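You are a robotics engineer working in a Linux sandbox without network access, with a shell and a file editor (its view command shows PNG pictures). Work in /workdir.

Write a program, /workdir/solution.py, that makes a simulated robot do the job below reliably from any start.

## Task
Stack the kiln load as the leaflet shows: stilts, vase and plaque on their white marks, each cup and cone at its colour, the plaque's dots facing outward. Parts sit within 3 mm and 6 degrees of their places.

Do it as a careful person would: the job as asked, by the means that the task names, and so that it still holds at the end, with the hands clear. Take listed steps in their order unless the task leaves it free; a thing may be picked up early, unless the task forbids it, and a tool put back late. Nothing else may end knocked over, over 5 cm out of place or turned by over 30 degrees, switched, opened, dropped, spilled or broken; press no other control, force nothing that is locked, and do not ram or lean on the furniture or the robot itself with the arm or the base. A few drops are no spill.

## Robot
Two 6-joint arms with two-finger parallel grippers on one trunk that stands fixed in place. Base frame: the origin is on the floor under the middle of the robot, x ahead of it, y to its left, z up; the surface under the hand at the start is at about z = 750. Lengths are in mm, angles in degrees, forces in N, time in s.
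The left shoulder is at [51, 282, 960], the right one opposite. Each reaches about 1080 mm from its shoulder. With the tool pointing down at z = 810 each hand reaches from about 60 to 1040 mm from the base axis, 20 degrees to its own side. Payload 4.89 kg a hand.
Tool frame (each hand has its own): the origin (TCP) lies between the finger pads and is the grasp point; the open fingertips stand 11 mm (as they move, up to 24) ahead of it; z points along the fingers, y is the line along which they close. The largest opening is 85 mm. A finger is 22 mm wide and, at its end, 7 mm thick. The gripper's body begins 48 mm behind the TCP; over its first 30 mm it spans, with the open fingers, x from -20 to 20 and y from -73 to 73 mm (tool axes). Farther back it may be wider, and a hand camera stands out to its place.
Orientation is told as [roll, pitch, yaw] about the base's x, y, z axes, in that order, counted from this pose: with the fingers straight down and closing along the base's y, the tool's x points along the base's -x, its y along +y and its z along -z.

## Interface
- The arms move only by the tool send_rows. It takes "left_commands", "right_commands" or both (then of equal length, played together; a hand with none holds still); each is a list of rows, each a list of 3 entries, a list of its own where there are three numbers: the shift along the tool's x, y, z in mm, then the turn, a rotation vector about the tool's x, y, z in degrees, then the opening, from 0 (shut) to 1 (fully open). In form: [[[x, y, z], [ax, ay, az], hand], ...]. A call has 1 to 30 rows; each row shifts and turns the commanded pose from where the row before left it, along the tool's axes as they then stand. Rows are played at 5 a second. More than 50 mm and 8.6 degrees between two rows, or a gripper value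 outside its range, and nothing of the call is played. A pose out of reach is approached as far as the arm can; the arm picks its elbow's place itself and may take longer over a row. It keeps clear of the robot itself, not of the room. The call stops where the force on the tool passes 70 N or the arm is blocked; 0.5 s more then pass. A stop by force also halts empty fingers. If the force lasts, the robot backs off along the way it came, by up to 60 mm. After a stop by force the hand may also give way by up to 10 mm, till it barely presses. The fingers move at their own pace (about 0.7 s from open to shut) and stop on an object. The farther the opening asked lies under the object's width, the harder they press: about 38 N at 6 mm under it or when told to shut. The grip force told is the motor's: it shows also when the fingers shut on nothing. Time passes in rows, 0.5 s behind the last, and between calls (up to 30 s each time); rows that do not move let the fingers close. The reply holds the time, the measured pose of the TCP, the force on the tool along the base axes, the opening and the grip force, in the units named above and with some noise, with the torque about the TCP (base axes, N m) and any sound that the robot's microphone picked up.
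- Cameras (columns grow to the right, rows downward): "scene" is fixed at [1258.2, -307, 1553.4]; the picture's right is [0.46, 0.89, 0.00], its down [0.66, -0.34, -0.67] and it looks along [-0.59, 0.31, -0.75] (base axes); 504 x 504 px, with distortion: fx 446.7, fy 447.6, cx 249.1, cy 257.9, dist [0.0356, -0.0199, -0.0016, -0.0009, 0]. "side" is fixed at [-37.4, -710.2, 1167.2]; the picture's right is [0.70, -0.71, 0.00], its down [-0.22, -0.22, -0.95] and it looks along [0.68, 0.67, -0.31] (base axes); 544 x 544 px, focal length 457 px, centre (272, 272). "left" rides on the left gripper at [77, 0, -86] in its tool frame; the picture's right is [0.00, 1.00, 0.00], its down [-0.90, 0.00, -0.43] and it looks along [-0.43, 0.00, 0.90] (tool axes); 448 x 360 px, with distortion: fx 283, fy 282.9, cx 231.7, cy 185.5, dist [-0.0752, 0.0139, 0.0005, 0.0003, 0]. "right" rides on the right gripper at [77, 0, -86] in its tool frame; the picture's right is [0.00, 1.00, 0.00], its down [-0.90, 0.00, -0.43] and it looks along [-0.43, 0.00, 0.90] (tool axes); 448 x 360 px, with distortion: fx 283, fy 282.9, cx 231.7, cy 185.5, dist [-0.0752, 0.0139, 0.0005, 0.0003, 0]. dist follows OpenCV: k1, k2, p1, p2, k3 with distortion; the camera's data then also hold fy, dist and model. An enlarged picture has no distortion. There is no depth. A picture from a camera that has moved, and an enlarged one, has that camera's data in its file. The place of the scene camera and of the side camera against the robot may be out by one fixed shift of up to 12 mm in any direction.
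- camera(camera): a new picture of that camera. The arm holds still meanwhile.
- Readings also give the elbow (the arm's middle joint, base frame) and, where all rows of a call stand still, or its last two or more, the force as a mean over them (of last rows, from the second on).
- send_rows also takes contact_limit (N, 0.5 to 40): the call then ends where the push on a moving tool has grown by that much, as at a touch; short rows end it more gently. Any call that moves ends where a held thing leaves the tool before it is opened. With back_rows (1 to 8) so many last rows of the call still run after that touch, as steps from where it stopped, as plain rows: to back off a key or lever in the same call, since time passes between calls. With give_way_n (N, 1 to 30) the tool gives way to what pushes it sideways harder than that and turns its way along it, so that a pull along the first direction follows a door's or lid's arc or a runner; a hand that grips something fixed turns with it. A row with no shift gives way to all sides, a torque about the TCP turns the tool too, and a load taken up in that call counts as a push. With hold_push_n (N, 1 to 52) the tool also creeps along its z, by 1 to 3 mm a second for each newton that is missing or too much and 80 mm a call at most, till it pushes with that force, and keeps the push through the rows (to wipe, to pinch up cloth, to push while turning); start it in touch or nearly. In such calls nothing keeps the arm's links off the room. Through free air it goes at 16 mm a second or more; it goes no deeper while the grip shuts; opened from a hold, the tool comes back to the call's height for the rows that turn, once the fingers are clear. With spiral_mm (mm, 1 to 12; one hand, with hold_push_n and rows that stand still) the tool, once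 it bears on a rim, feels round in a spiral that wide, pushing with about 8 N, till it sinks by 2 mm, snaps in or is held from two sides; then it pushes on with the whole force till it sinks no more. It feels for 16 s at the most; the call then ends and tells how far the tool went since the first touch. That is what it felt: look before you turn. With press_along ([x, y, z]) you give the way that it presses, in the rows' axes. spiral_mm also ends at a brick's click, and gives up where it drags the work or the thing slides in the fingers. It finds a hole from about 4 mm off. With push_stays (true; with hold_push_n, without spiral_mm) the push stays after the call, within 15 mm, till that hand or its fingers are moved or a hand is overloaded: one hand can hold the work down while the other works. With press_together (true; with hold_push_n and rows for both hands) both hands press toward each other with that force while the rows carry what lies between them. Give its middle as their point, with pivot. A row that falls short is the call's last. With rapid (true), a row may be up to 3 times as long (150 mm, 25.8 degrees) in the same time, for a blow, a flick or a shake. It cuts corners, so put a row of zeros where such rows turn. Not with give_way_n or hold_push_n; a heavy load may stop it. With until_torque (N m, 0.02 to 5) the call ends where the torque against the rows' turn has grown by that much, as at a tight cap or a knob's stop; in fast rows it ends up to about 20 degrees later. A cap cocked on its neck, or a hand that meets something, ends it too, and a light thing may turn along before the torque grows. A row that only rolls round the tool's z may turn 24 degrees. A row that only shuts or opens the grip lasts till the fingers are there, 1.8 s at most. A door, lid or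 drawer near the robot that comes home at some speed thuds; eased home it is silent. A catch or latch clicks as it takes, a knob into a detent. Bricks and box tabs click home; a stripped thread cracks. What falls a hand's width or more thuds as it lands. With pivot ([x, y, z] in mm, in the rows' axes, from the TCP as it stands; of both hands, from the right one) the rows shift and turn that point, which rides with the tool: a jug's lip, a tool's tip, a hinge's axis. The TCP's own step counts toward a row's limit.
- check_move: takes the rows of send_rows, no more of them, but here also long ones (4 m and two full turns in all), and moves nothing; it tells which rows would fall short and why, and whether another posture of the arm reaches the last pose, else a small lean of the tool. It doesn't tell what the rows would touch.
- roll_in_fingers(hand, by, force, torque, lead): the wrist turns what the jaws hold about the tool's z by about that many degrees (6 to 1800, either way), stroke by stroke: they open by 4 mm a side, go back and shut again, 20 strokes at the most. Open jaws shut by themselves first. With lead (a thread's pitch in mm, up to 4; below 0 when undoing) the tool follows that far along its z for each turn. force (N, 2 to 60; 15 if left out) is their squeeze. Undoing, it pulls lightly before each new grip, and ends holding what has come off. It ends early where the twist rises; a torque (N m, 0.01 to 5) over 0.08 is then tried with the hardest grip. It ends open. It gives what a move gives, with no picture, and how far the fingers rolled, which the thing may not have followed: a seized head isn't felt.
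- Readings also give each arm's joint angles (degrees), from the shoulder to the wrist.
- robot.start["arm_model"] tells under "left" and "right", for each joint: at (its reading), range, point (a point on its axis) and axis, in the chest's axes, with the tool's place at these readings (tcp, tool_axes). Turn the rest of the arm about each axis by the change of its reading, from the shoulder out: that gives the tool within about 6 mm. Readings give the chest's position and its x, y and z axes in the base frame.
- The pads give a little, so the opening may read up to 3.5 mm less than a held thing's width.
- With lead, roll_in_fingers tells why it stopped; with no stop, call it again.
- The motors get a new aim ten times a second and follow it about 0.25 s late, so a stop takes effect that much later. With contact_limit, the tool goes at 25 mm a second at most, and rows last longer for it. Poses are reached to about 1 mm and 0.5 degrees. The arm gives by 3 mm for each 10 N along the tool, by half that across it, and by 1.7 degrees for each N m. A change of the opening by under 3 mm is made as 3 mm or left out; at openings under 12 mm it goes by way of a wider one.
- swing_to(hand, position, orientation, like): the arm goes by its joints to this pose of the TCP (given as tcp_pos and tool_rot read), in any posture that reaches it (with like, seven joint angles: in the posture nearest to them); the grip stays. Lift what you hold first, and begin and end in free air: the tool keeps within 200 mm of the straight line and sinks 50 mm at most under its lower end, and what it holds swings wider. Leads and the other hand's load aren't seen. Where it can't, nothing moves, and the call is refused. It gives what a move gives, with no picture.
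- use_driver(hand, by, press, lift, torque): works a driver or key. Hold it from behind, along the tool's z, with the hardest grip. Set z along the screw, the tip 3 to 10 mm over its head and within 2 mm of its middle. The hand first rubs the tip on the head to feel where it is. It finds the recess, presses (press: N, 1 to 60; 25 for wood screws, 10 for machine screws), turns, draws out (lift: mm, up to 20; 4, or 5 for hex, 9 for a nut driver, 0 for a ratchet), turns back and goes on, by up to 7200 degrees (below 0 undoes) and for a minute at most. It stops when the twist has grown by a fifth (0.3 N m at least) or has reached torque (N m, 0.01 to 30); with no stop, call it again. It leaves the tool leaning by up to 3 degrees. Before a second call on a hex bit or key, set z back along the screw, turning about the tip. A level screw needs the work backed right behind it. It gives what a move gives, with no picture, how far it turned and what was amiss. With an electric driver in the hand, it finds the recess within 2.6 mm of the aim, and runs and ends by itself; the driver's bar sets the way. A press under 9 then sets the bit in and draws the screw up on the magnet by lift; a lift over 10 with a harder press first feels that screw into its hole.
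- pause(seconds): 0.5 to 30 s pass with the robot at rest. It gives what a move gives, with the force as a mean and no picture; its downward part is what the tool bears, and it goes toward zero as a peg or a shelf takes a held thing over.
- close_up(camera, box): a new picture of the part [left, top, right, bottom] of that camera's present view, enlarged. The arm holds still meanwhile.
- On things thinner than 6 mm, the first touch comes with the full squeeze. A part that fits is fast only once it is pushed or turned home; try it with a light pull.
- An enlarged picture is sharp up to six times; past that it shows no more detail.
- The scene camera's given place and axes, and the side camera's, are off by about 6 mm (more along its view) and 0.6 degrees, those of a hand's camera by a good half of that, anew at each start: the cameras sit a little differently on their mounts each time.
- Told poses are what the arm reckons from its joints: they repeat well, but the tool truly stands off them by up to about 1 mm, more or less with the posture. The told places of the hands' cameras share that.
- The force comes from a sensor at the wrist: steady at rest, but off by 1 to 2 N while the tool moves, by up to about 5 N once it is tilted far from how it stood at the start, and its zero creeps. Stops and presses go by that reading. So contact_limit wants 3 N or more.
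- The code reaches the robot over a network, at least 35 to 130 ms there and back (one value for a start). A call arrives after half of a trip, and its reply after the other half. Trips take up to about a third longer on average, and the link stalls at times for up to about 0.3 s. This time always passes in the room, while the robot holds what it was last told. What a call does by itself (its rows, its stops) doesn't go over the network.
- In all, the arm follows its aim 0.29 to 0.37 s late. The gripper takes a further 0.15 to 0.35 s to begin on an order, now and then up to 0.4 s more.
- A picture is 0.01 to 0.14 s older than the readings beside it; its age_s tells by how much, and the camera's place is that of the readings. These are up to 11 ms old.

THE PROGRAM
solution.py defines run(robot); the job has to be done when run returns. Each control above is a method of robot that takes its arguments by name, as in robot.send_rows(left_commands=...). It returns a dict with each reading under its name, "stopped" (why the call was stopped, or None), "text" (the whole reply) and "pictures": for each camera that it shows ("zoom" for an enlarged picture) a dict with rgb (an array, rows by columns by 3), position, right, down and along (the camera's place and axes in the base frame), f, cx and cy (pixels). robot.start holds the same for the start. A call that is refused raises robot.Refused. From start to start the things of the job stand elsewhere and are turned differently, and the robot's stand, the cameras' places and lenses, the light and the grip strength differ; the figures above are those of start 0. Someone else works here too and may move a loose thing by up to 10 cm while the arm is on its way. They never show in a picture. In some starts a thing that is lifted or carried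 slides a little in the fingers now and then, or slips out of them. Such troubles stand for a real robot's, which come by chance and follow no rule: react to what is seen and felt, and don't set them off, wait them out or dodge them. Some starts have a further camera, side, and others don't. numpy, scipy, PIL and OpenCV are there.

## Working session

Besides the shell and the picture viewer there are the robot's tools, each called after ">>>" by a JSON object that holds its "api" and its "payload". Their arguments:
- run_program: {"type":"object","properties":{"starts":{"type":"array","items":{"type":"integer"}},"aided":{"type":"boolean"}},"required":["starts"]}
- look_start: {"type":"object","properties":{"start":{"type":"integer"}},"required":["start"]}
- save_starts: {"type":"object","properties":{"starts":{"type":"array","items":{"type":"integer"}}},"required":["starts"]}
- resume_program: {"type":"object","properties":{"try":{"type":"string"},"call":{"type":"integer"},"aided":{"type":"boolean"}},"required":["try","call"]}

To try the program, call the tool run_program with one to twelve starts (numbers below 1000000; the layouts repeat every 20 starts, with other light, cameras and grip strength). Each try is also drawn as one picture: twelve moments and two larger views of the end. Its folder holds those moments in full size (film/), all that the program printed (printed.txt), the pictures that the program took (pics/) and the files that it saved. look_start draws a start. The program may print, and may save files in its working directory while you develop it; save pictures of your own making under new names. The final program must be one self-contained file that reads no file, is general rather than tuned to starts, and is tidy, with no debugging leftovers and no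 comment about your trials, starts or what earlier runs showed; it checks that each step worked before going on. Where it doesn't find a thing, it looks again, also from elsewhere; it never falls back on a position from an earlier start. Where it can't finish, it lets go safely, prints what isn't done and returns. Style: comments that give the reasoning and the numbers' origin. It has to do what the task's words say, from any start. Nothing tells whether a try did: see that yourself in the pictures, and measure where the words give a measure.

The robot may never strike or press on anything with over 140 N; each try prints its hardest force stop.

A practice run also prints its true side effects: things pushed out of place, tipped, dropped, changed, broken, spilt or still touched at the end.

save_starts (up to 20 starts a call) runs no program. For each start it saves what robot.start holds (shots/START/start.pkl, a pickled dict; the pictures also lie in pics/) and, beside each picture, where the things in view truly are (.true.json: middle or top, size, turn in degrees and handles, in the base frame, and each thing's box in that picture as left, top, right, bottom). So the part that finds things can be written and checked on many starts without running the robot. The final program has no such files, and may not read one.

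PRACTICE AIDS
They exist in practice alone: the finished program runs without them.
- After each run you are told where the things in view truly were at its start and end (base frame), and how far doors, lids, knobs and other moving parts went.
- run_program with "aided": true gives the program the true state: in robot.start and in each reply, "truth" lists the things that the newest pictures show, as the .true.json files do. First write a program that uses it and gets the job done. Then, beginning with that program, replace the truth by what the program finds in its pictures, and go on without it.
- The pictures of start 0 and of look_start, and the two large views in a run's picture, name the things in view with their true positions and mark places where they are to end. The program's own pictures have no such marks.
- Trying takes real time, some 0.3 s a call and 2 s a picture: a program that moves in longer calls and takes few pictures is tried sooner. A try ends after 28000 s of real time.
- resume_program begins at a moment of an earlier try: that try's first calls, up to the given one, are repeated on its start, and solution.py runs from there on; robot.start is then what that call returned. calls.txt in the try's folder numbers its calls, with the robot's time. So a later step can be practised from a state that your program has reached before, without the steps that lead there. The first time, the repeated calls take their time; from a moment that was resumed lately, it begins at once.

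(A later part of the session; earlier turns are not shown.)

>>> {"api": "run_program", "payload": {"starts": [116,123,124,125,126,127,128,129,130,131,132,133], "aided": true}}

```text
start 116: the program ran to its end; ended at 984 s after 534 calls; force stops 0; side effects: none; picture: runs/029_start116/film.png
truly, at the start (base frame, mm): tall kiln prop middle [667.0, 359.0, 801.0], turned 86.0 degrees; tall kiln prop middle [608.0, 160.0, 801.0], turned 13.0 degrees; tall kiln prop middle [828.0, 312.0, 801.0], turned -119.0 degrees; short kiln prop middle [550.0, -72.0, 793.0], turned 83.0 degrees; short kiln prop middle [941.0, -48.0, 793.0], turned -125.0 degrees; short kiln prop middle [627.0, -25.0, 793.0], turned -115.0 degrees; kiln stilt middle [824.0, 140.0, 759.0], turned 90.0 degrees; unfired pink cup middle [604.0, 430.0, 773.0], turned -136.0 degrees; kiln stilt middle [732.0, 165.0, 759.0], turned 120.0 degrees; unfired blue cup middle [724.0, 345.0, 773.0], turned 179.0 degrees; kiln shelf middle [936.0, 258.0, 776.0], turned -91.0 degrees; kiln cover middle [905.0, -235.0, 776.0], turned -90.0 degrees; unfired green vase middle [637.0, -413.0, 776.0], turned 93.0 degrees; cone plaque middle [683.0, -173.0, 758.0], turned -56.0 degrees; yellow witness cone middle [803.0, -336.0, 777.0], turned -111.0 degrees; pink witness cone middle [787.0, -194.0, 781.0], turned -94.0 degrees
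truly, at the end (base frame, mm): tall kiln prop middle [751.0, -79.0, 820.0], turned 101.0 degrees; tall kiln prop middle [852.0, 0.0, 820.0], turned 13.0 degrees; tall kiln prop middle [751.0, 80.0, 820.0], turned -133.0 degrees; short kiln prop middle [751.0, -80.0, 907.0], turned 113.0 degrees; short kiln prop middle [853.0, 0.0, 907.0], turned -59.0 degrees; short kiln prop middle [750.0, 80.0, 907.0], turned -146.0 degrees; kiln stilt middle [800.0, 42.0, 779.0], turned 30.0 degrees; unfired pink cup middle [800.0, 43.0, 811.0], turned 165.0 degrees; kiln stilt middle [799.0, -43.0, 779.0], turned 151.0 degrees; unfired blue cup middle [800.0, -43.0, 811.0], turned 134.0 degrees; kiln shelf middle [800.0, 0.0, 859.0], turned -90.0 degrees; kiln cover middle [800.0, -1.0, 938.0], turned -90.0 degrees; unfired green vase middle [833.0, 68.0, 890.0], turned 135.0 degrees; cone plaque middle [755.0, 0.0, 872.0], turned -91.0 degrees; yellow witness cone middle [756.0, 30.0, 897.0], turned -91.0 degrees; pink witness cone middle [751.0, -3.0, 897.0], turned 149.0 degrees
placed 17

start 123: the program ran to its end; ended at 1004 s after 537 calls; force stops 0; side effects: none; picture: runs/029_start123/film.png
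truly, at the start (base frame, mm): tall kiln prop middle [593.0, -125.0, 801.0], turned -42.0 degrees; tall kiln prop middle [907.0, 90.0, 801.0], turned 47.0 degrees; tall kiln prop middle [674.0, 159.0, 801.0], turned -119.0 degrees; short kiln prop middle [653.0, -2.0, 793.0], turned -146.0 degrees; short kiln prop middle [972.0, -409.0, 793.0], turned -64.0 degrees; short kiln prop middle [792.0, -449.0, 793.0], turned 134.0 degrees; kiln stilt middle [754.0, 163.0, 759.0], turned 92.0 degrees; unfired pink cup middle [536.0, 262.0, 773.0], turned -18.0 degrees; kiln stilt middle [772.0, 236.0, 759.0], turned 10.0 degrees; unfired blue cup middle [704.0, 309.0, 773.0], turned -168.0 degrees; kiln shelf middle [914.0, 255.0, 776.0], turned -76.0 degrees; kiln cover middle [918.0, -236.0, 776.0], turned -86.0 degrees; unfired green vase middle [527.0, -274.0, 776.0], turned 9.0 degrees; cone plaque middle [765.0, -191.0, 758.0], turned 75.0 degrees; yellow witness cone middle [655.0, -413.0, 777.0], turned -130.0 degrees; pink witness cone middle [694.0, -139.0, 777.0], turned -9.0 degrees
truly, at the end (base frame, mm): tall kiln prop middle [751.0, -80.0, 820.0], turned -42.0 degrees; tall kiln prop middle [853.0, -1.0, 820.0], turned 45.0 degrees; tall kiln prop middle [751.0, 80.0, 820.0], turned -118.0 degrees; short kiln prop middle [852.0, -1.0, 907.0], turned -161.0 degrees; short kiln prop middle [751.0, -80.0, 907.0], turned -19.0 degrees; short kiln prop middle [750.0, 79.0, 907.0], turned -153.0 degrees; kiln stilt middle [800.0, 43.0, 779.0], turned 30.0 degrees; unfired pink cup middle [799.0, 43.0, 811.0], turned -33.0 degrees; kiln stilt middle [800.0, -43.0, 779.0], turned 30.0 degrees; unfired blue cup middle [800.0, -42.0, 811.0], turned 158.0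 degrees; kiln shelf middle [800.0, -1.0, 859.0], turned -90.0 degrees; kiln cover middle [800.0, -1.0, 938.0], turned -90.0 degrees; unfired green vase middle [832.0, 68.0, 890.0], turned 39.0 degrees; cone plaque middle [754.0, 0.0, 872.0], turned -90.0 degrees; yellow witness cone middle [754.0, 29.0, 897.0], turned -90.0 degrees; pink witness cone middle [751.0, 1.0, 897.0], turned 31.0 degrees
placed 17

start 124: the program ran to its end; ended at 805 s after 427 calls; force stops 0; side effects: none; picture: runs/029_start124/film.png
truly, at the start (base frame, mm): tall kiln prop middle [756.0, -78.0, 801.0], turned 163.0 degrees; tall kiln prop middle [404.0, 146.0, 801.0], turned 180.0 degrees; tall kiln prop middle [455.0, 108.0, 801.0], turned 119.0 degrees; short kiln prop middle [557.0, -162.0, 793.0], turned 56.0 degrees; short kiln prop middle [534.0, 0.0, 793.0], turned 82.0 degrees; short kiln prop middle [402.0, 15.0, 793.0], turned 33.0 degrees; kiln stilt middle [620.0, 176.0, 759.0], turned 141.0 degrees; unfired pink cup middle [462.0, 336.0, 773.0], turned -52.0 degrees; kiln stilt middle [547.0, 217.0, 759.0], turned -179.0 degrees; unfired blue cup middle [640.0, 404.0, 773.0], turned 107.0 degrees; kiln shelf middle [780.0, 260.0, 776.0], turned -91.0 degrees; kiln cover middle [759.0, -277.0, 776.0], turned -93.0 degrees; unfired green vase middle [466.0, -396.0, 776.0], turned -138.0 degrees; cone plaque middle [640.0, -205.0, 758.0], turned -105.0 degrees; yellow witness cone middle [530.0, -450.0, 777.0], turned 69.0 degrees; pink witness cone middle [567.0, -313.0, 781.0], turned -89.0 degrees
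truly, at the end (base frame, mm): tall kiln prop middle [701.0, 0.0, 820.0], turned 149.0 degrees; tall kiln prop middle [600.0, -80.0, 820.0], turned 150.0 degrees; tall kiln prop middle [601.0, 79.0, 820.0], turned 119.0 degrees; short kiln prop middle [600.0, -80.0, 907.0], turned 86.0 degrees; short kiln prop middle [702.0, 0.0, 907.0], turned 67.0 degrees; short kiln prop middle [600.0, 79.0, 907.0], turned 18.0 degrees; kiln stilt middle [651.0, 42.0, 779.0], turned 150.0 degrees; unfired pink cup middle [650.0, 43.0, 811.0], turned -67.0 degrees; kiln stilt middle [649.0, -43.0, 779.0], turned 150.0 degrees; unfired blue cup middle [650.0, -42.0, 811.0], turned 92.0 degrees; kiln shelf middle [650.0, -1.0, 859.0], turned -90.0 degrees; kiln cover middle [651.0, 0.0, 938.0], turned -90.0 degrees; unfired green vase middle [682.0, 67.0, 890.0], turned -93.0 degrees; cone plaque middle [604.0, 0.0, 872.0], turned -90.0 degrees; yellow witness cone middle [601.0, 28.0, 897.0], turned 150.0 degrees; pink witness cone middle [604.0, 0.0, 897.0], turned -89.0 degrees
placed 17

start 125: the program ran to its end; ended at 1015 s after 532 calls; force stops 0; side effects: none; picture: runs/029_start125/film.png
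truly, at the start (base frame, mm): tall kiln prop middle [538.0, -83.0, 801.0], turned -144.0 degrees; tall kiln prop middle [739.0, 486.0, 801.0], turned 7.0 degrees; tall kiln prop middle [542.0, 99.0, 801.0], turned -4.0 degrees; short kiln prop middle [474.0, 123.0, 793.0], turned -95.0 degrees; short kiln prop middle [715.0, -298.0, 793.0], turned -2.0 degrees; short kiln prop middle [345.0, -7.0, 793.0], turned -2.0 degrees; kiln stilt middle [455.0, 201.0, 759.0], turned -156.0 degrees; unfired pink cup middle [492.0, 343.0, 773.0], turned 152.0 degrees; kiln stilt middle [610.0, 408.0, 759.0], turned 58.0 degrees; unfired blue cup middle [507.0, 503.0, 773.0], turned 42.0 degrees; kiln shelf middle [765.0, 329.0, 776.0], turned -89.0 degrees; kiln cover middle [770.0, -141.0, 776.0], turned -95.0 degrees; unfired green vase middle [539.0, -252.0, 776.0], turned -90.0 degrees; cone plaque middle [632.0, -106.0, 758.0], turned -107.0 degrees; yellow witness cone middle [586.0, -341.0, 777.0], turned -129.0 degrees; pink witness cone middle [465.0, -56.0, 777.0], turned -146.0 degrees
truly, at the end (base frame, mm): tall kiln prop middle [600.0, 179.0, 820.0], turned -129.0 degrees; tall kiln prop middle [601.0, 20.0, 820.0], turned 7.0 degrees; tall kiln prop middle [702.0, 101.0, 820.0], turned 11.0 degrees; short kiln prop middle [702.0, 100.0, 907.0], turned -95.0 degrees; short kiln prop middle [601.0, 20.0, 907.0], turned 37.0 degrees; short kiln prop middle [599.0, 179.0, 907.0], turned 13.0 degrees; kiln stilt middle [650.0, 143.0, 779.0], turned 150.0 degrees; unfired pink cup middle [650.0, 143.0, 811.0], turned 123.0 degrees; kiln stilt middle [650.0, 57.0, 779.0], turned 30.0 degrees; unfired blue cup middle [650.0, 57.0, 811.0], turned 15.0 degrees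; kiln shelf middle [650.0, 100.0, 859.0], turned -90.0 degrees; kiln cover middle [651.0, 99.0, 938.0], turned -90.0 degrees; unfired green vase middle [682.0, 168.0, 890.0], turned -59.0 degrees; cone plaque middle [605.0, 99.0, 872.0], turned -90.0 degrees; yellow witness cone middle [605.0, 129.0, 897.0], turned -90.0 degrees; pink witness cone middle [605.0, 98.0, 897.0], turned -90.0 degrees
placed 17

start 126: the program ran to its end; ended at 755 s after 405 calls; force stops 0; side effects: none; picture: runs/029_start126/film.png
truly, at the start (base frame, mm): tall kiln prop middle [844.0, -33.0, 801.0], turned -55.0 degrees; tall kiln prop middle [439.0, 155.0, 801.0], turned -119.0 degrees; tall kiln prop middle [574.0, -163.0, 801.0], turned -103.0 degrees; short kiln prop middle [499.0, -17.0, 793.0], turned 120.0 degrees; short kiln prop middle [487.0, -322.0, 793.0], turned 175.0 degrees; short kiln prop middle [497.0, -127.0, 793.0], turned 12.0 degrees; kiln stilt middle [662.0, 154.0, 759.0], turned 106.0 degrees; unfired pink cup middle [493.0, 413.0, 773.0], turned -6.0 degrees; kiln stilt middle [548.0, 112.0, 759.0], turned 61.0 degrees; unfired blue cup middle [715.0, 416.0, 773.0], turned -3.0 degrees; kiln shelf middle [836.0, 261.0, 776.0], turned -92.0 degrees; kiln cover middle [806.0, -218.0, 776.0], turned -90.0 degrees; unfired green vase middle [746.0, -442.0, 776.0], turned -66.0 degrees; cone plaque middle [668.0, -163.0, 758.0], turned -84.0 degrees; yellow witness cone middle [739.0, -377.0, 777.0], turned -6.0 degrees; pink witness cone middle [623.0, -271.0, 777.0], turned -84.0 degrees
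truly, at the end (base frame, mm): tall kiln prop middle [752.0, 1.0, 820.0], turned -69.0 degrees; tall kiln prop middle [651.0, 80.0, 820.0], turned -120.0 degrees; tall kiln prop middle [650.0, -80.0, 820.0], turned -103.0 degrees; short kiln prop middle [752.0, 0.0, 907.0], turned 135.0 degrees; short kiln prop middle [650.0, -80.0, 907.0], turned -140.0 degrees; short kiln prop middle [651.0, 79.0, 907.0], turned 42.0 degrees; kiln stilt middle [700.0, 43.0, 779.0], turned 30.0 degrees; unfired pink cup middle [700.0, 44.0, 811.0], turned -36.0 degrees; kiln stilt middle [700.0, -43.0, 779.0], turned 30.0 degrees; unfired blue cup middle [700.0, -43.0, 811.0], turned 12.0 degrees; kiln shelf middle [700.0, 0.0, 859.0], turned -90.0 degrees; kiln cover middle [701.0, -1.0, 938.0], turned -90.0 degrees; unfired green vase middle [732.0, 68.0, 890.0], turned 9.0 degrees; cone plaque middle [654.0, -1.0, 872.0], turned -89.0 degrees; yellow witness cone middle [651.0, 31.0, 897.0], turned 29.0 degrees; pink witness cone middle [651.0, 0.0, 897.0], turned 31.0 degrees
placed 17

start 127: the program ran to its end; ended at 727 s after 407 calls; force stops 0; side effects: none; picture: runs/029_start127/film.png
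truly, at the start (base frame, mm): tall kiln prop middle [855.0, 33.0, 801.0], turned -148.0 degrees; tall kiln prop middle [515.0, 91.0, 801.0], turned 53.0 degrees; tall kiln prop middle [513.0, 183.0, 801.0], turned -166.0 degrees; short kiln prop middle [530.0, -183.0, 793.0], turned -148.0 degrees; short kiln prop middle [569.0, 27.0, 793.0], turned 45.0 degrees; short kiln prop middle [503.0, -116.0, 793.0], turned 53.0 degrees; kiln stilt middle [686.0, 174.0, 759.0], turned 54.0 degrees; unfired pink cup middle [446.0, 419.0, 773.0], turned -34.0 degrees; kiln stilt middle [680.0, 256.0, 759.0], turned 157.0 degrees; unfired blue cup middle [601.0, 270.0, 773.0], turned 10.0 degrees; kiln shelf middle [805.0, 232.0, 776.0], turned -90.0 degrees; kiln cover middle [824.0, -234.0, 776.0], turned -90.0 degrees; unfired green vase middle [591.0, -289.0, 776.0], turned -154.0 degrees; cone plaque middle [688.0, -176.0, 758.0], turned -91.0 degrees; yellow witness cone middle [660.0, -447.0, 777.0], turned -8.0 degrees; pink witness cone middle [640.0, -208.0, 777.0], turned 32.0 degrees
truly, at the end (base frame, mm): tall kiln prop middle [751.0, 0.0, 820.0], turned -136.0 degrees; tall kiln prop middle [651.0, 80.0, 820.0], turned 52.0 degrees; tall kiln prop middle [651.0, -80.0, 820.0], turned -137.0 degrees; short kiln prop middle [650.0, -81.0, 907.0], turned -118.0 degrees; short kiln prop middle [752.0, -1.0, 907.0], turned 59.0 degrees; short kiln prop middle [650.0, 80.0, 907.0], turned 37.0 degrees; kiln stilt middle [699.0, 43.0, 779.0], turned 30.0 degrees; unfired pink cup middle [700.0, 43.0, 811.0], turned -65.0 degrees; kiln stilt middle [700.0, -43.0, 779.0], turned 150.0 degrees; unfired blue cup middle [701.0, -43.0, 811.0], turned -20.0 degrees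; kiln shelf middle [700.0, 0.0, 859.0], turned -90.0 degrees; kiln cover middle [701.0, -1.0, 938.0], turned -90.0 degrees; unfired green vase middle [733.0, 67.0, 890.0], turned -79.0 degrees; cone plaque middle [654.0, 0.0, 872.0], turned -89.0 degrees; yellow witness cone middle [651.0, 32.0, 897.0], turned 30.0 degrees; pink witness cone middle [654.0, 0.0, 897.0], turned -90.0 degrees
placed 17

start 128: the program ran to its end; ended at 1848 s after 906 calls; force stops 0; side effects: none; picture: runs/029_start128/film.png
truly, at the start (base frame, mm): tall kiln prop middle [551.0, 257.0, 801.0], turned 143.0 degrees; tall kiln prop middle [475.0, -58.0, 801.0], turned -68.0 degrees; tall kiln prop middle [871.0, 55.0, 801.0], turned 29.0 degrees; short kiln prop middle [878.0, -74.0, 793.0], turned 102.0 degrees; short kiln prop middle [582.0, -193.0, 793.0], turned -10.0 degrees; short kiln prop middle [549.0, -330.0, 793.0], turned -39.0 degrees; kiln stilt middle [646.0, 149.0, 759.0], turned 80.0 degrees; unfired pink cup middle [504.0, 359.0, 773.0], turned -176.0 degrees; kiln stilt middle [702.0, 271.0, 759.0], turned 109.0 degrees; unfired blue cup middle [767.0, 400.0, 773.0], turned 105.0 degrees; kiln shelf middle [826.0, 223.0, 776.0], turned -95.0 degrees; kiln cover middle [823.0, -238.0, 776.0], turned -87.0 degrees; unfired green vase middle [722.0, -423.0, 776.0], turned 22.0 degrees; cone plaque middle [703.0, -204.0, 758.0], turned -92.0 degrees; yellow witness cone middle [719.0, -322.0, 777.0], turned 135.0 degrees; pink witness cone middle [657.0, -165.0, 777.0], turned -11.0 degrees
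truly, at the end (base frame, mm): tall kiln prop middle [638.0, 130.0, 764.0], turned 86.0 degrees; tall kiln prop middle [630.0, -140.0, 772.0], turned -7.0 degrees; tall kiln prop middle [717.0, 7.0, 784.0], turned -73.0 degrees; short kiln prop middle [540.0, -1.0, 819.0], turned 72.0 degrees; short kiln prop middle [581.0, -194.0, 793.0], turned -11.0 degrees; short kiln prop middle [549.0, -330.0, 793.0], turned -39.0 degrees; kiln stilt middle [700.0, 43.0, 779.0], turned 30.0 degrees; unfired pink cup middle [700.0, 44.0, 811.0], turned 108.0 degrees; kiln stilt middle [706.0, -42.0, 779.0], turned 30.0 degrees; unfired blue cup middle [633.0, -51.0, 794.0], turned 102.0 degrees; kiln shelf middle [488.0, 66.0, 770.0], turned -100.0 degrees; kiln cover middle [823.0, -238.0, 776.0], turned -87.0 degrees; unfired green vase middle [328.0, -12.0, 21.0], turned 105.0 degrees; cone plaque middle [526.0, 53.0, 758.0], turned -92.0 degrees; yellow witness cone middle [457.0, 31.0, 754.0], turned -110.0 degrees; pink witness cone middle [458.0, 55.0, 754.0], turned -155.0 degrees
placed 8

start 129: the program ran to its end; ended at 819 s after 456 calls; force stops 0; side effects: none; picture: runs/029_start129/film.png
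truly, at the start (base frame, mm): tall kiln prop middle [757.0, 407.0, 801.0], turned -107.0 degrees; tall kiln prop middle [893.0, 29.0, 801.0], turned 22.0 degrees; tall kiln prop middle [524.0, 304.0, 801.0], turned -143.0 degrees; short kiln prop middle [780.0, -444.0, 793.0], turned 103.0 degrees; short kiln prop middle [559.0, -193.0, 793.0], turned -41.0 degrees; short kiln prop middle [615.0, -14.0, 793.0], turned 66.0 degrees; kiln stilt middle [738.0, 153.0, 759.0], turned -25.0 degrees; unfired pink cup middle [660.0, 212.0, 773.0], turned -177.0 degrees; kiln stilt middle [748.0, 246.0, 759.0], turned -101.0 degrees; unfired blue cup middle [741.0, 336.0, 773.0], turned 59.0 degrees; kiln shelf middle [874.0, 271.0, 776.0], turned -85.0 degrees; kiln cover middle [866.0, -231.0, 776.0], turned -94.0 degrees; unfired green vase middle [620.0, -407.0, 776.0], turned -166.0 degrees; cone plaque middle [642.0, -178.0, 758.0], turned 157.0 degrees; yellow witness cone middle [869.0, -401.0, 777.0], turned 151.0 degrees; pink witness cone middle [660.0, -277.0, 777.0], turned -3.0 degrees
truly, at the end (base frame, mm): tall kiln prop middle [701.0, -79.0, 820.0], turned -107.0 degrees; tall kiln prop middle [803.0, 1.0, 820.0], turned 22.0 degrees; tall kiln prop middle [701.0, 80.0, 820.0], turned -158.0 degrees; short kiln prop middle [701.0, -80.0, 907.0], turned 148.0 degrees; short kiln prop middle [701.0, 80.0, 907.0], turned 19.0 degrees; short kiln prop middle [802.0, 0.0, 907.0], turned 82.0 degrees; kiln stilt middle [750.0, 43.0, 779.0], turned -90.0 degrees; unfired pink cup middle [750.0, 43.0, 811.0], turned 166.0 degrees; kiln stilt middle [750.0, -42.0, 779.0], turned 150.0 degrees; unfired blue cup middle [750.0, -43.0, 811.0], turned -4.0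 degrees; kiln shelf middle [751.0, 0.0, 859.0], turned -90.0 degrees; kiln cover middle [751.0, -1.0, 938.0], turned -90.0 degrees; unfired green vase middle [783.0, 68.0, 890.0], turned -121.0 degrees; cone plaque middle [705.0, 0.0, 872.0], turned -90.0 degrees; yellow witness cone middle [701.0, 28.0, 897.0], turned 149.0 degrees; pink witness cone middle [701.0, 2.0, 897.0], turned 31.0 degrees
placed 17

start 130: the program ran to its end; ended at 1124 s after 580 calls; force stops 0; side effects: none; picture: runs/029_start130/film.png
truly, at the start (base frame, mm): tall kiln prop middle [552.0, 203.0, 801.0], turned -147.0 degrees; tall kiln prop middle [805.0, 152.0, 801.0], turned 129.0 degrees; tall kiln prop middle [640.0, 452.0, 801.0], turned 57.0 degrees; short kiln prop middle [555.0, -318.0, 793.0], turned 5.0 degrees; short kiln prop middle [477.0, 11.0, 793.0], turned -84.0 degrees; short kiln prop middle [498.0, -157.0, 793.0], turned 144.0 degrees; kiln stilt middle [669.0, 274.0, 759.0], turned 87.0 degrees; unfired pink cup middle [409.0, 388.0, 773.0], turned -22.0 degrees; kiln stilt middle [577.0, 354.0, 759.0], turned 98.0 degrees; unfired blue cup middle [760.0, 557.0, 773.0], turned 80.0 degrees; kiln shelf middle [832.0, 324.0, 776.0], turned -86.0 degrees; kiln cover middle [805.0, -135.0, 776.0], turned -90.0 degrees; unfired green vase middle [559.0, -227.0, 776.0], turned -63.0 degrees; cone plaque middle [557.0, 32.0, 758.0], turned 2.0 degrees; yellow witness cone middle [611.0, -298.0, 777.0], turned -166.0 degrees; pink witness cone middle [713.0, -170.0, 754.0], turned -141.0 degrees
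truly, at the end (base frame, mm): tall kiln prop middle [651.0, 180.0, 820.0], turned -162.0 degrees; tall kiln prop middle [752.0, 99.0, 820.0], turned 122.0 degrees; tall kiln prop middle [651.0, 20.0, 820.0], turned 57.0 degrees; short kiln prop middle [650.0, 19.0, 907.0], turned 50.0 degrees; short kiln prop middle [752.0, 99.0, 907.0], turned -69.0 degrees; short kiln prop middle [650.0, 179.0, 907.0], turned 124.0 degrees; kiln stilt middle [700.0, 143.0, 779.0], turned 30.0 degrees; unfired pink cup middle [700.0, 143.0, 811.0], turned -53.0 degrees; kiln stilt middle [700.0, 58.0, 779.0], turned 30.0 degrees; unfired blue cup middle [700.0, 57.0, 811.0], turned 4.0 degrees; kiln shelf middle [700.0, 100.0, 859.0], turned -90.0 degrees; kiln cover middle [700.0, 99.0, 938.0], turned -90.0 degrees; unfired green vase middle [732.0, 167.0, 890.0], turned -19.0 degrees; cone plaque middle [655.0, 100.0, 872.0], turned -90.0 degrees; yellow witness cone middle [655.0, 129.0, 897.0], turned -90.0 degrees; pink witness cone middle [651.0, 101.0, 897.0], turned 30.0 degrees
placed 17

start 131: the program ran to its end; ended at 846 s after 446 calls; force stops 0; side effects: none; picture: runs/029_start131/film.png
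truly, at the start (base frame, mm): tall kiln prop middle [633.0, 36.0, 801.0], turned 103.0 degrees; tall kiln prop middle [529.0, 72.0, 801.0], turned 124.0 degrees; tall kiln prop middle [892.0, 17.0, 801.0], turned -22.0 degrees; short kiln prop middle [589.0, 107.0, 793.0], turned 36.0 degrees; short kiln prop middle [573.0, -62.0, 793.0], turned -58.0 degrees; short kiln prop middle [653.0, -375.0, 793.0], turned 80.0 degrees; kiln stilt middle [754.0, 169.0, 759.0], turned 84.0 degrees; unfired pink cup middle [567.0, 365.0, 773.0], turned -108.0 degrees; kiln stilt middle [663.0, 221.0, 759.0], turned 117.0 degrees; unfired blue cup middle [763.0, 329.0, 773.0], turned 25.0 degrees; kiln shelf middle [883.0, 219.0, 776.0], turned -90.0 degrees; kiln cover middle [860.0, -263.0, 776.0], turned -103.0 degrees; unfired green vase middle [570.0, -277.0, 776.0], turned 161.0 degrees; cone plaque middle [596.0, -144.0, 758.0], turned -61.0 degrees; yellow witness cone middle [846.0, -434.0, 777.0], turned 22.0 degrees; pink witness cone middle [692.0, -195.0, 777.0], turned 82.0 degrees
truly, at the end (base frame, mm): tall kiln prop middle [700.0, 80.0, 820.0], turned 103.0 degrees; tall kiln prop middle [701.0, -80.0, 820.0], turned 109.0 degrees; tall kiln prop middle [803.0, 0.0, 820.0], turned -20.0 degrees; short kiln prop middle [701.0, 81.0, 907.0], turned 6.0 degrees; short kiln prop middle [803.0, 0.0, 907.0], turned -43.0 degrees; short kiln prop middle [701.0, -80.0, 907.0], turned 125.0 degrees; kiln stilt middle [750.0, 43.0, 779.0], turned 30.0 degrees; unfired pink cup middle [751.0, 43.0, 811.0], turned -123.0 degrees; kiln stilt middle [750.0, -43.0, 779.0], turned 30.0 degrees; unfired blue cup middle [750.0, -43.0, 811.0], turned -4.0 degrees;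 kiln shelf middle [751.0, 1.0, 859.0], turned -90.0 degrees; kiln cover middle [751.0, 0.0, 938.0], turned -90.0 degrees; unfired green vase middle [783.0, 68.0, 890.0], turned -169.0 degrees; cone plaque middle [705.0, 0.0, 872.0], turned -90.0 degrees; yellow witness cone middle [702.0, 32.0, 897.0], turned 30.0 degrees; pink witness cone middle [703.0, -2.0, 897.0], turned 150.0 degrees
placed 17

start 132: the program ran to its end; ended at 1140 s after 598 calls; force stops 0; side effects: none; picture: runs/029_start132/film.png
truly, at the start (base frame, mm): tall kiln prop middle [855.0, 368.0, 801.0], turned -174.0 degrees; tall kiln prop middle [573.0, -62.0, 801.0], turned 114.0 degrees; tall kiln prop middle [580.0, 67.0, 801.0], turned -26.0 degrees; short kiln prop middle [823.0, 1.0, 793.0], turned 80.0 degrees; short kiln prop middle [779.0, -472.0, 793.0], turned 99.0 degrees; short kiln prop middle [627.0, -168.0, 793.0], turned 118.0 degrees; kiln stilt middle [649.0, 177.0, 759.0], turned -9.0 degrees; unfired pink cup middle [422.0, 264.0, 773.0], turned 43.0 degrees; kiln stilt middle [573.0, 155.0, 759.0], turned -173.0 degrees; unfired blue cup middle [534.0, 319.0, 773.0], turned 111.0 degrees; kiln shelf middle [829.0, 226.0, 776.0], turned -96.0 degrees; kiln cover middle [829.0, -219.0, 776.0], turned -87.0 degrees; unfired green vase middle [607.0, -394.0, 776.0], turned -81.0 degrees; cone plaque middle [704.0, -177.0, 758.0], turned -66.0 degrees; yellow witness cone middle [729.0, -393.0, 777.0], turned -1.0 degrees; pink witness cone middle [733.0, -271.0, 754.0], turned -87.0 degrees
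truly, at the end (base frame, mm): tall kiln prop middle [651.0, -80.0, 820.0], turned -155.0 degrees; tall kiln prop middle [650.0, 80.0, 820.0], turned 131.0 degrees; tall kiln prop middle [752.0, -1.0, 820.0], turned -11.0 degrees; short kiln prop middle [752.0, -1.0, 907.0], turned 79.0 degrees; short kiln prop middle [650.0, -80.0, 907.0], turned 159.0 degrees; short kiln prop middle [651.0, 80.0, 907.0], turned 147.0 degrees; kiln stilt middle [699.0, 42.0, 779.0], turned 30.0 degrees; unfired pink cup middle [699.0, 43.0, 811.0], turned 28.0 degrees; kiln stilt middle [700.0, -43.0, 779.0], turned 150.0 degrees; unfired blue cup middle [700.0, -43.0, 811.0], turned 77.0 degrees; kiln shelf middle [700.0, 0.0, 859.0], turned -90.0 degrees; kiln cover middle [700.0, 0.0, 938.0], turned -91.0 degrees; unfired green vase middle [733.0, 67.0, 890.0], turned -36.0 degrees; cone plaque middle [654.0, 0.0, 872.0], turned -90.0 degrees; yellow witness cone middle [651.0, 32.0, 897.0], turned 29.0 degrees; pink witness cone middle [654.0, 1.0, 897.0], turned -91.0 degrees
placed 17

start 133: the program ran to its end; ended at 721 s after 402 calls; force stops 0; side effects: none; picture: runs/029_start133/film.png
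truly, at the start (base frame, mm): tall kiln prop middle [434.0, -57.0, 801.0], turned 151.0 degrees; tall kiln prop middle [484.0, 64.0, 801.0], turned 104.0 degrees; tall kiln prop middle [530.0, -89.0, 801.0], turned -171.0 degrees; short kiln prop middle [640.0, -440.0, 793.0], turned 10.0 degrees; short kiln prop middle [511.0, 8.0, 793.0], turned 65.0 degrees; short kiln prop middle [577.0, -290.0, 793.0], turned 171.0 degrees; kiln stilt middle [628.0, 157.0, 759.0], turned -10.0 degrees; unfired pink cup middle [538.0, 179.0, 773.0], turned 11.0 degrees; kiln stilt middle [610.0, 244.0, 759.0], turned 10.0 degrees; unfired blue cup middle [679.0, 391.0, 773.0], turned 103.0 degrees; kiln shelf middle [769.0, 235.0, 776.0], turned -83.0 degrees; kiln cover middle [779.0, -238.0, 776.0], turned -94.0 degrees; unfired green vase middle [416.0, -246.0, 776.0], turned 54.0 degrees; cone plaque middle [549.0, -223.0, 758.0], turned -25.0 degrees; yellow witness cone middle [820.0, -400.0, 777.0], turned -29.0 degrees; pink witness cone middle [658.0, -255.0, 777.0], turned 70.0 degrees
truly, at the end (base frame, mm): tall kiln prop middle [601.0, -80.0, 820.0], turned 136.0 degrees; tall kiln prop middle [601.0, 80.0, 820.0], turned 104.0 degrees; tall kiln prop middle [702.0, 0.0, 820.0], turned -141.0 degrees; short kiln prop middle [601.0, -81.0, 907.0], turned 71.0 degrees; short kiln prop middle [703.0, 0.0, 907.0], turned 65.0 degrees; short kiln prop middle [601.0, 79.0, 907.0], turned -144.0 degrees; kiln stilt middle [649.0, 42.0, 779.0], turned 31.0 degrees; unfired pink cup middle [649.0, 43.0, 811.0], turned 11.0 degrees; kiln stilt middle [650.0, -44.0, 779.0], turned 30.0 degrees; unfired blue cup middle [649.0, -43.0, 811.0], turned 73.0 degrees;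 kiln shelf middle [651.0, 0.0, 859.0], turned -90.0 degrees; kiln cover middle [651.0, -1.0, 938.0], turned -90.0 degrees; unfired green vase middle [683.0, 68.0, 890.0], turned 83.0 degrees; cone plaque middle [605.0, -2.0, 872.0], turned -89.0 degrees; yellow witness cone middle [601.0, 29.0, 897.0], turned 31.0 degrees; pink witness cone middle [602.0, -5.0, 897.0], turned 151.0 degrees
placed 17
```

```bash
cd /workdir && python3 tmp/sum.py 029 | grep '^=='; grep -n -E 'TROUBLE|REPLY|stop:|TRUE' runs/029_start128/log.txt | cut -c1-210 | head -70
```

```text
== 029_start116 [534 984] cpu 74.652246769 worst yellow 1.7mm, stilt 1deg OK
== 029_start123 [537 1004] cpu 90.422284579 worst tall 1.5mm, pink wit 1deg OK
== 029_start124 [427 805] cpu 53.332041277 worst tall 1.5mm, pink wit 1deg OK
== 029_start125 [532 1015] cpu 76.048617988 worst pink wit 2.1mm, tall 0deg OK
== 029_start126 [405 755] cpu 52.151501898 worst pink wit 2.0mm, plaque 1deg OK
== 029_start127 [407 727] cpu 58.328166470999996 worst cover 1.5mm, plaque 1deg OK
== 029_start128 [906 1848] cpu 206.48863875199999 worst vase 961.7mm, plaque 180deg BAD(14) tall:76mm/90 tall:80mm/105 tall:51mm/90 short:162mm/2 short:175mm/0
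== 029_start129 [456 819] cpu 55.908630704000004 worst tall 1.5mm, yellow 1deg OK
== 029_start130 [580 1124] cpu 83.546151611 worst yellow 1.2mm, tall 0deg OK
== 029_start131 [446 846] cpu 63.960089219 worst pink wit 2.2mm, tall 0deg OK
== 029_start132 [598 1140] cpu 93.557690424 worst vase 1.4mm, cover 1deg OK
== 029_start133 [402 721] cpu 49.623763933000006 worst pink wit 3.2mm, stilt 1deg BAD(2) yellow:3mm/1 pink wit:3mm/1
31:[68 147]       TRUE kiln stilt [700.0, 42.0, 817.0] yaw 27.0 tilt 0
33:[70 150]       TRUE kiln stilt [700.0, 43.0, 796.0] yaw 30.0 tilt 0
36:[73 153]       TRUE kiln stilt [701.0, 43.0, 784.0] yaw 30.0 tilt 0
37:[74 155]       TRUE kiln stilt [700.0, 43.0, 779.0] yaw 30.0 tilt 0
47:[88 182]       TRUE kiln stilt [699.0, -43.0, 832.0] yaw 30.0 tilt 0
49:[90 185]       TRUE kiln stilt [699.0, -43.0, 797.0] yaw 30.0 tilt 0
52:[93 188]       TRUE kiln stilt [700.0, -43.0, 784.0] yaw 30.0 tilt 0
53:[94 190]       TRUE kiln stilt [700.0, -43.0, 779.0] yaw 30.0 tilt 0
61:[107 222]       TRUE unfired pink cup [492.0, 427.0, 773.0] yaw -176.0 tilt 0
62:[108 222]       TRUE unfired pink cup [488.0, 453.0, 773.0] yaw -175.0 tilt 0
65:[108 222] TROUBLE Looking again, because the pink cup is not where it was.
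92:[153 303]       TRUE unfired pink cup [701.0, 43.0, 909.0] yaw 110.0 tilt 0
94:[155 308]       TRUE unfired pink cup [700.0, 42.0, 829.0] yaw 110.0 tilt 0
97:[158 310]       TRUE unfired pink cup [700.0, 44.0, 816.0] yaw 110.0 tilt 0
98:[159 312]       TRUE unfired pink cup [701.0, 43.0, 811.0] yaw 110.0 tilt 0
106:[170 332]       TRUE unfired blue cup [699.0, -43.0, 893.0] yaw 75.0 tilt 0
108:[172 336]       TRUE unfired blue cup [701.0, -43.0, 829.0] yaw 74.0 tilt 0
111:[175 338]       TRUE unfired blue cup [699.0, -44.0, 816.0] yaw 74.0 tilt 0
112:[176 340]       TRUE unfired blue cup [699.0, -44.0, 811.0] yaw 74.0 tilt 0
122:[195 383]       TRUE tall kiln prop [752.0, -1.0, 929.0] yaw 14.0 tilt 0
124:[197 388]       TRUE tall kiln prop [752.0, 0.0, 844.0] yaw 14.0 tilt 0
127:[200 391]       TRUE tall kiln prop [752.0, 0.0, 832.0] yaw 14.0 tilt 0
128:[201 394]       TRUE tall kiln prop [752.0, 1.0, 821.0] yaw 14.0 tilt 0
136:[212 412]       TRUE tall kiln prop [650.0, 79.0, 920.0] yaw 128.0 tilt 1
138:[214 416]       TRUE tall kiln prop [651.0, 80.0, 844.0] yaw 128.0 tilt 1
141:[217 419]       TRUE tall kiln prop [650.0, 80.0, 833.0] yaw 127.0 tilt 0
142:[218 422]       TRUE tall kiln prop [650.0, 80.0, 821.0] yaw 127.0 tilt 0
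150:[230 445]       TRUE tall kiln prop [649.0, -81.0, 920.0] yaw -68.0 tilt 0
152:[232 450]       TRUE tall kiln prop [650.0, -79.0, 846.0] yaw -67.0 tilt 0
155:[235 452]       TRUE tall kiln prop [651.0, -80.0, 832.0] yaw -67.0 tilt 0
156:[236 455]       TRUE tall kiln prop [651.0, -80.0, 821.0] yaw -67.0 tilt 0
169:[254 490]       TRUE kiln shelf [699.0, 0.0, 1064.0] yaw -90.0 tilt 0
171:[256 498]       TRUE kiln shelf [699.0, 0.0, 917.0] yaw -90.0 tilt 0
172:[257 500]       TRUE kiln shelf [699.0, 0.0, 892.0] yaw -90.0 tilt 0
174:[259 503]       TRUE kiln shelf [700.0, -1.0, 881.0] yaw -90.0 tilt 0
175:[260 507]       TRUE kiln shelf [700.0, 0.0, 860.0] yaw -90.0 tilt 0
185:[279 547]       TRUE unfired green vase [733.0, 67.0, 933.0] yaw 67.0 tilt 0
187:[281 550]       TRUE unfired green vase [732.0, 67.0, 908.0] yaw 67.0 tilt 0
190:[284 552]       TRUE unfired green vase [732.0, 67.0, 895.0] yaw 67.0 tilt 0
191:[285 555]       TRUE unfired green vase [732.0, 67.0, 890.0] yaw 67.0 tilt 0
201:[298 575]       TRUE cone plaque [654.0, 0.0, 910.0] yaw -90.0 tilt 1
203:[300 578]       TRUE cone plaque [653.0, 0.0, 890.0] yaw -90.0 tilt 0
206:[303 581]       TRUE cone plaque [655.0, 0.0, 876.0] yaw -90.0 tilt 1
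207:[304 583]       TRUE cone plaque [655.0, 0.0, 872.0] yaw -90.0 tilt 0
219:[323 620]       TRUE yellow witness cone [652.0, 28.0, 941.0] yaw 150.0 tilt 0
221:[325 622]       TRUE yellow witness cone [650.0, 27.0, 926.0] yaw 150.0 tilt 1
224:[328 625]       TRUE yellow witness cone [651.0, 28.0, 912.0] yaw 150.0 tilt 0
225:[329 628]       TRUE yellow witness cone [652.0, 28.0, 897.0] yaw 150.0 tilt 0
233:[340 647]       TRUE pink witness cone [651.0, 1.0, 986.0] yaw 31.0 tilt 0
235:[342 651]       TRUE pink witness cone [653.0, 0.0, 925.0] yaw 31.0 tilt 0
238:[345 654]       TRUE pink witness cone [653.0, 1.0, 912.0] yaw 30.0 tilt 0
239:[346 657]       TRUE pink witness cone [653.0, 1.0, 897.0] yaw 30.0 tilt 0
263:[381 723]       TRUE cone plaque [657.0, -1.0, 880.0] yaw -90.0 tilt 0
264:[381 723]       TRUE yellow witness cone [654.0, 27.0, 905.0] yaw 150.0 tilt 0
265:[381 723]       TRUE pink witness cone [653.0, 1.0, 905.0] yaw 30.0 tilt 0
267:[383 725]       TRUE cone plaque [654.0, -1.0, 880.0] yaw -90.0 tilt 0
268:[383 725]       TRUE yellow witness cone [650.0, 27.0, 905.0] yaw 151.0 tilt 0
269:[383 725]       TRUE pink witness cone [650.0, 1.0, 905.0] yaw 31.0 tilt 0
272:[386 727]       TRUE yellow witness cone [650.0, 29.0, 902.0] yaw 150.0 tilt 0
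273:[386 727]       TRUE pink witness cone [650.0, 3.0, 902.0] yaw 31.0 tilt 0
274:[387 729]       TRUE pink witness cone [651.0, 3.0, 897.0] yaw 31.0 tilt 0
288:[405 765]       TRUE short kiln prop [848.0, -18.0, 764.0] yaw 31.0 tilt 90
289:[405 765]       REPLY send_rows stopped in row 6 (right hand): the held thing left the tool; the commanded pose is now the measured one {"right joints allow a turn about the tool's z of": [160.0, -190.0]} c
291:[405 765] TROUBLE Looking again, because the right arm was stopped: stopped in row 6 (right hand): the held thing left the tool; the commanded pose is now the measured one.
309:[452 859]       TRUE short kiln prop [621.0, 200.0, 967.0] yaw 112.0 tilt 89
311:[454 867]       TRUE short kiln prop [621.0, 199.0, 817.0] yaw 120.0 tilt 90
312:[455 869]       TRUE short kiln prop [621.0, 199.0, 782.0] yaw 120.0 tilt 90
314:[457 871]       TRUE short kiln prop [621.0, 201.0, 769.0] yaw 120.0 tilt 90
315:[458 873]       TRUE short kiln prop [621.0, 201.0, 764.0] yaw 120.0 tilt 90
322:[475 916]       TRUE short kiln prop [541.0, -2.0, 897.0] yaw -18.0 tilt 0
```

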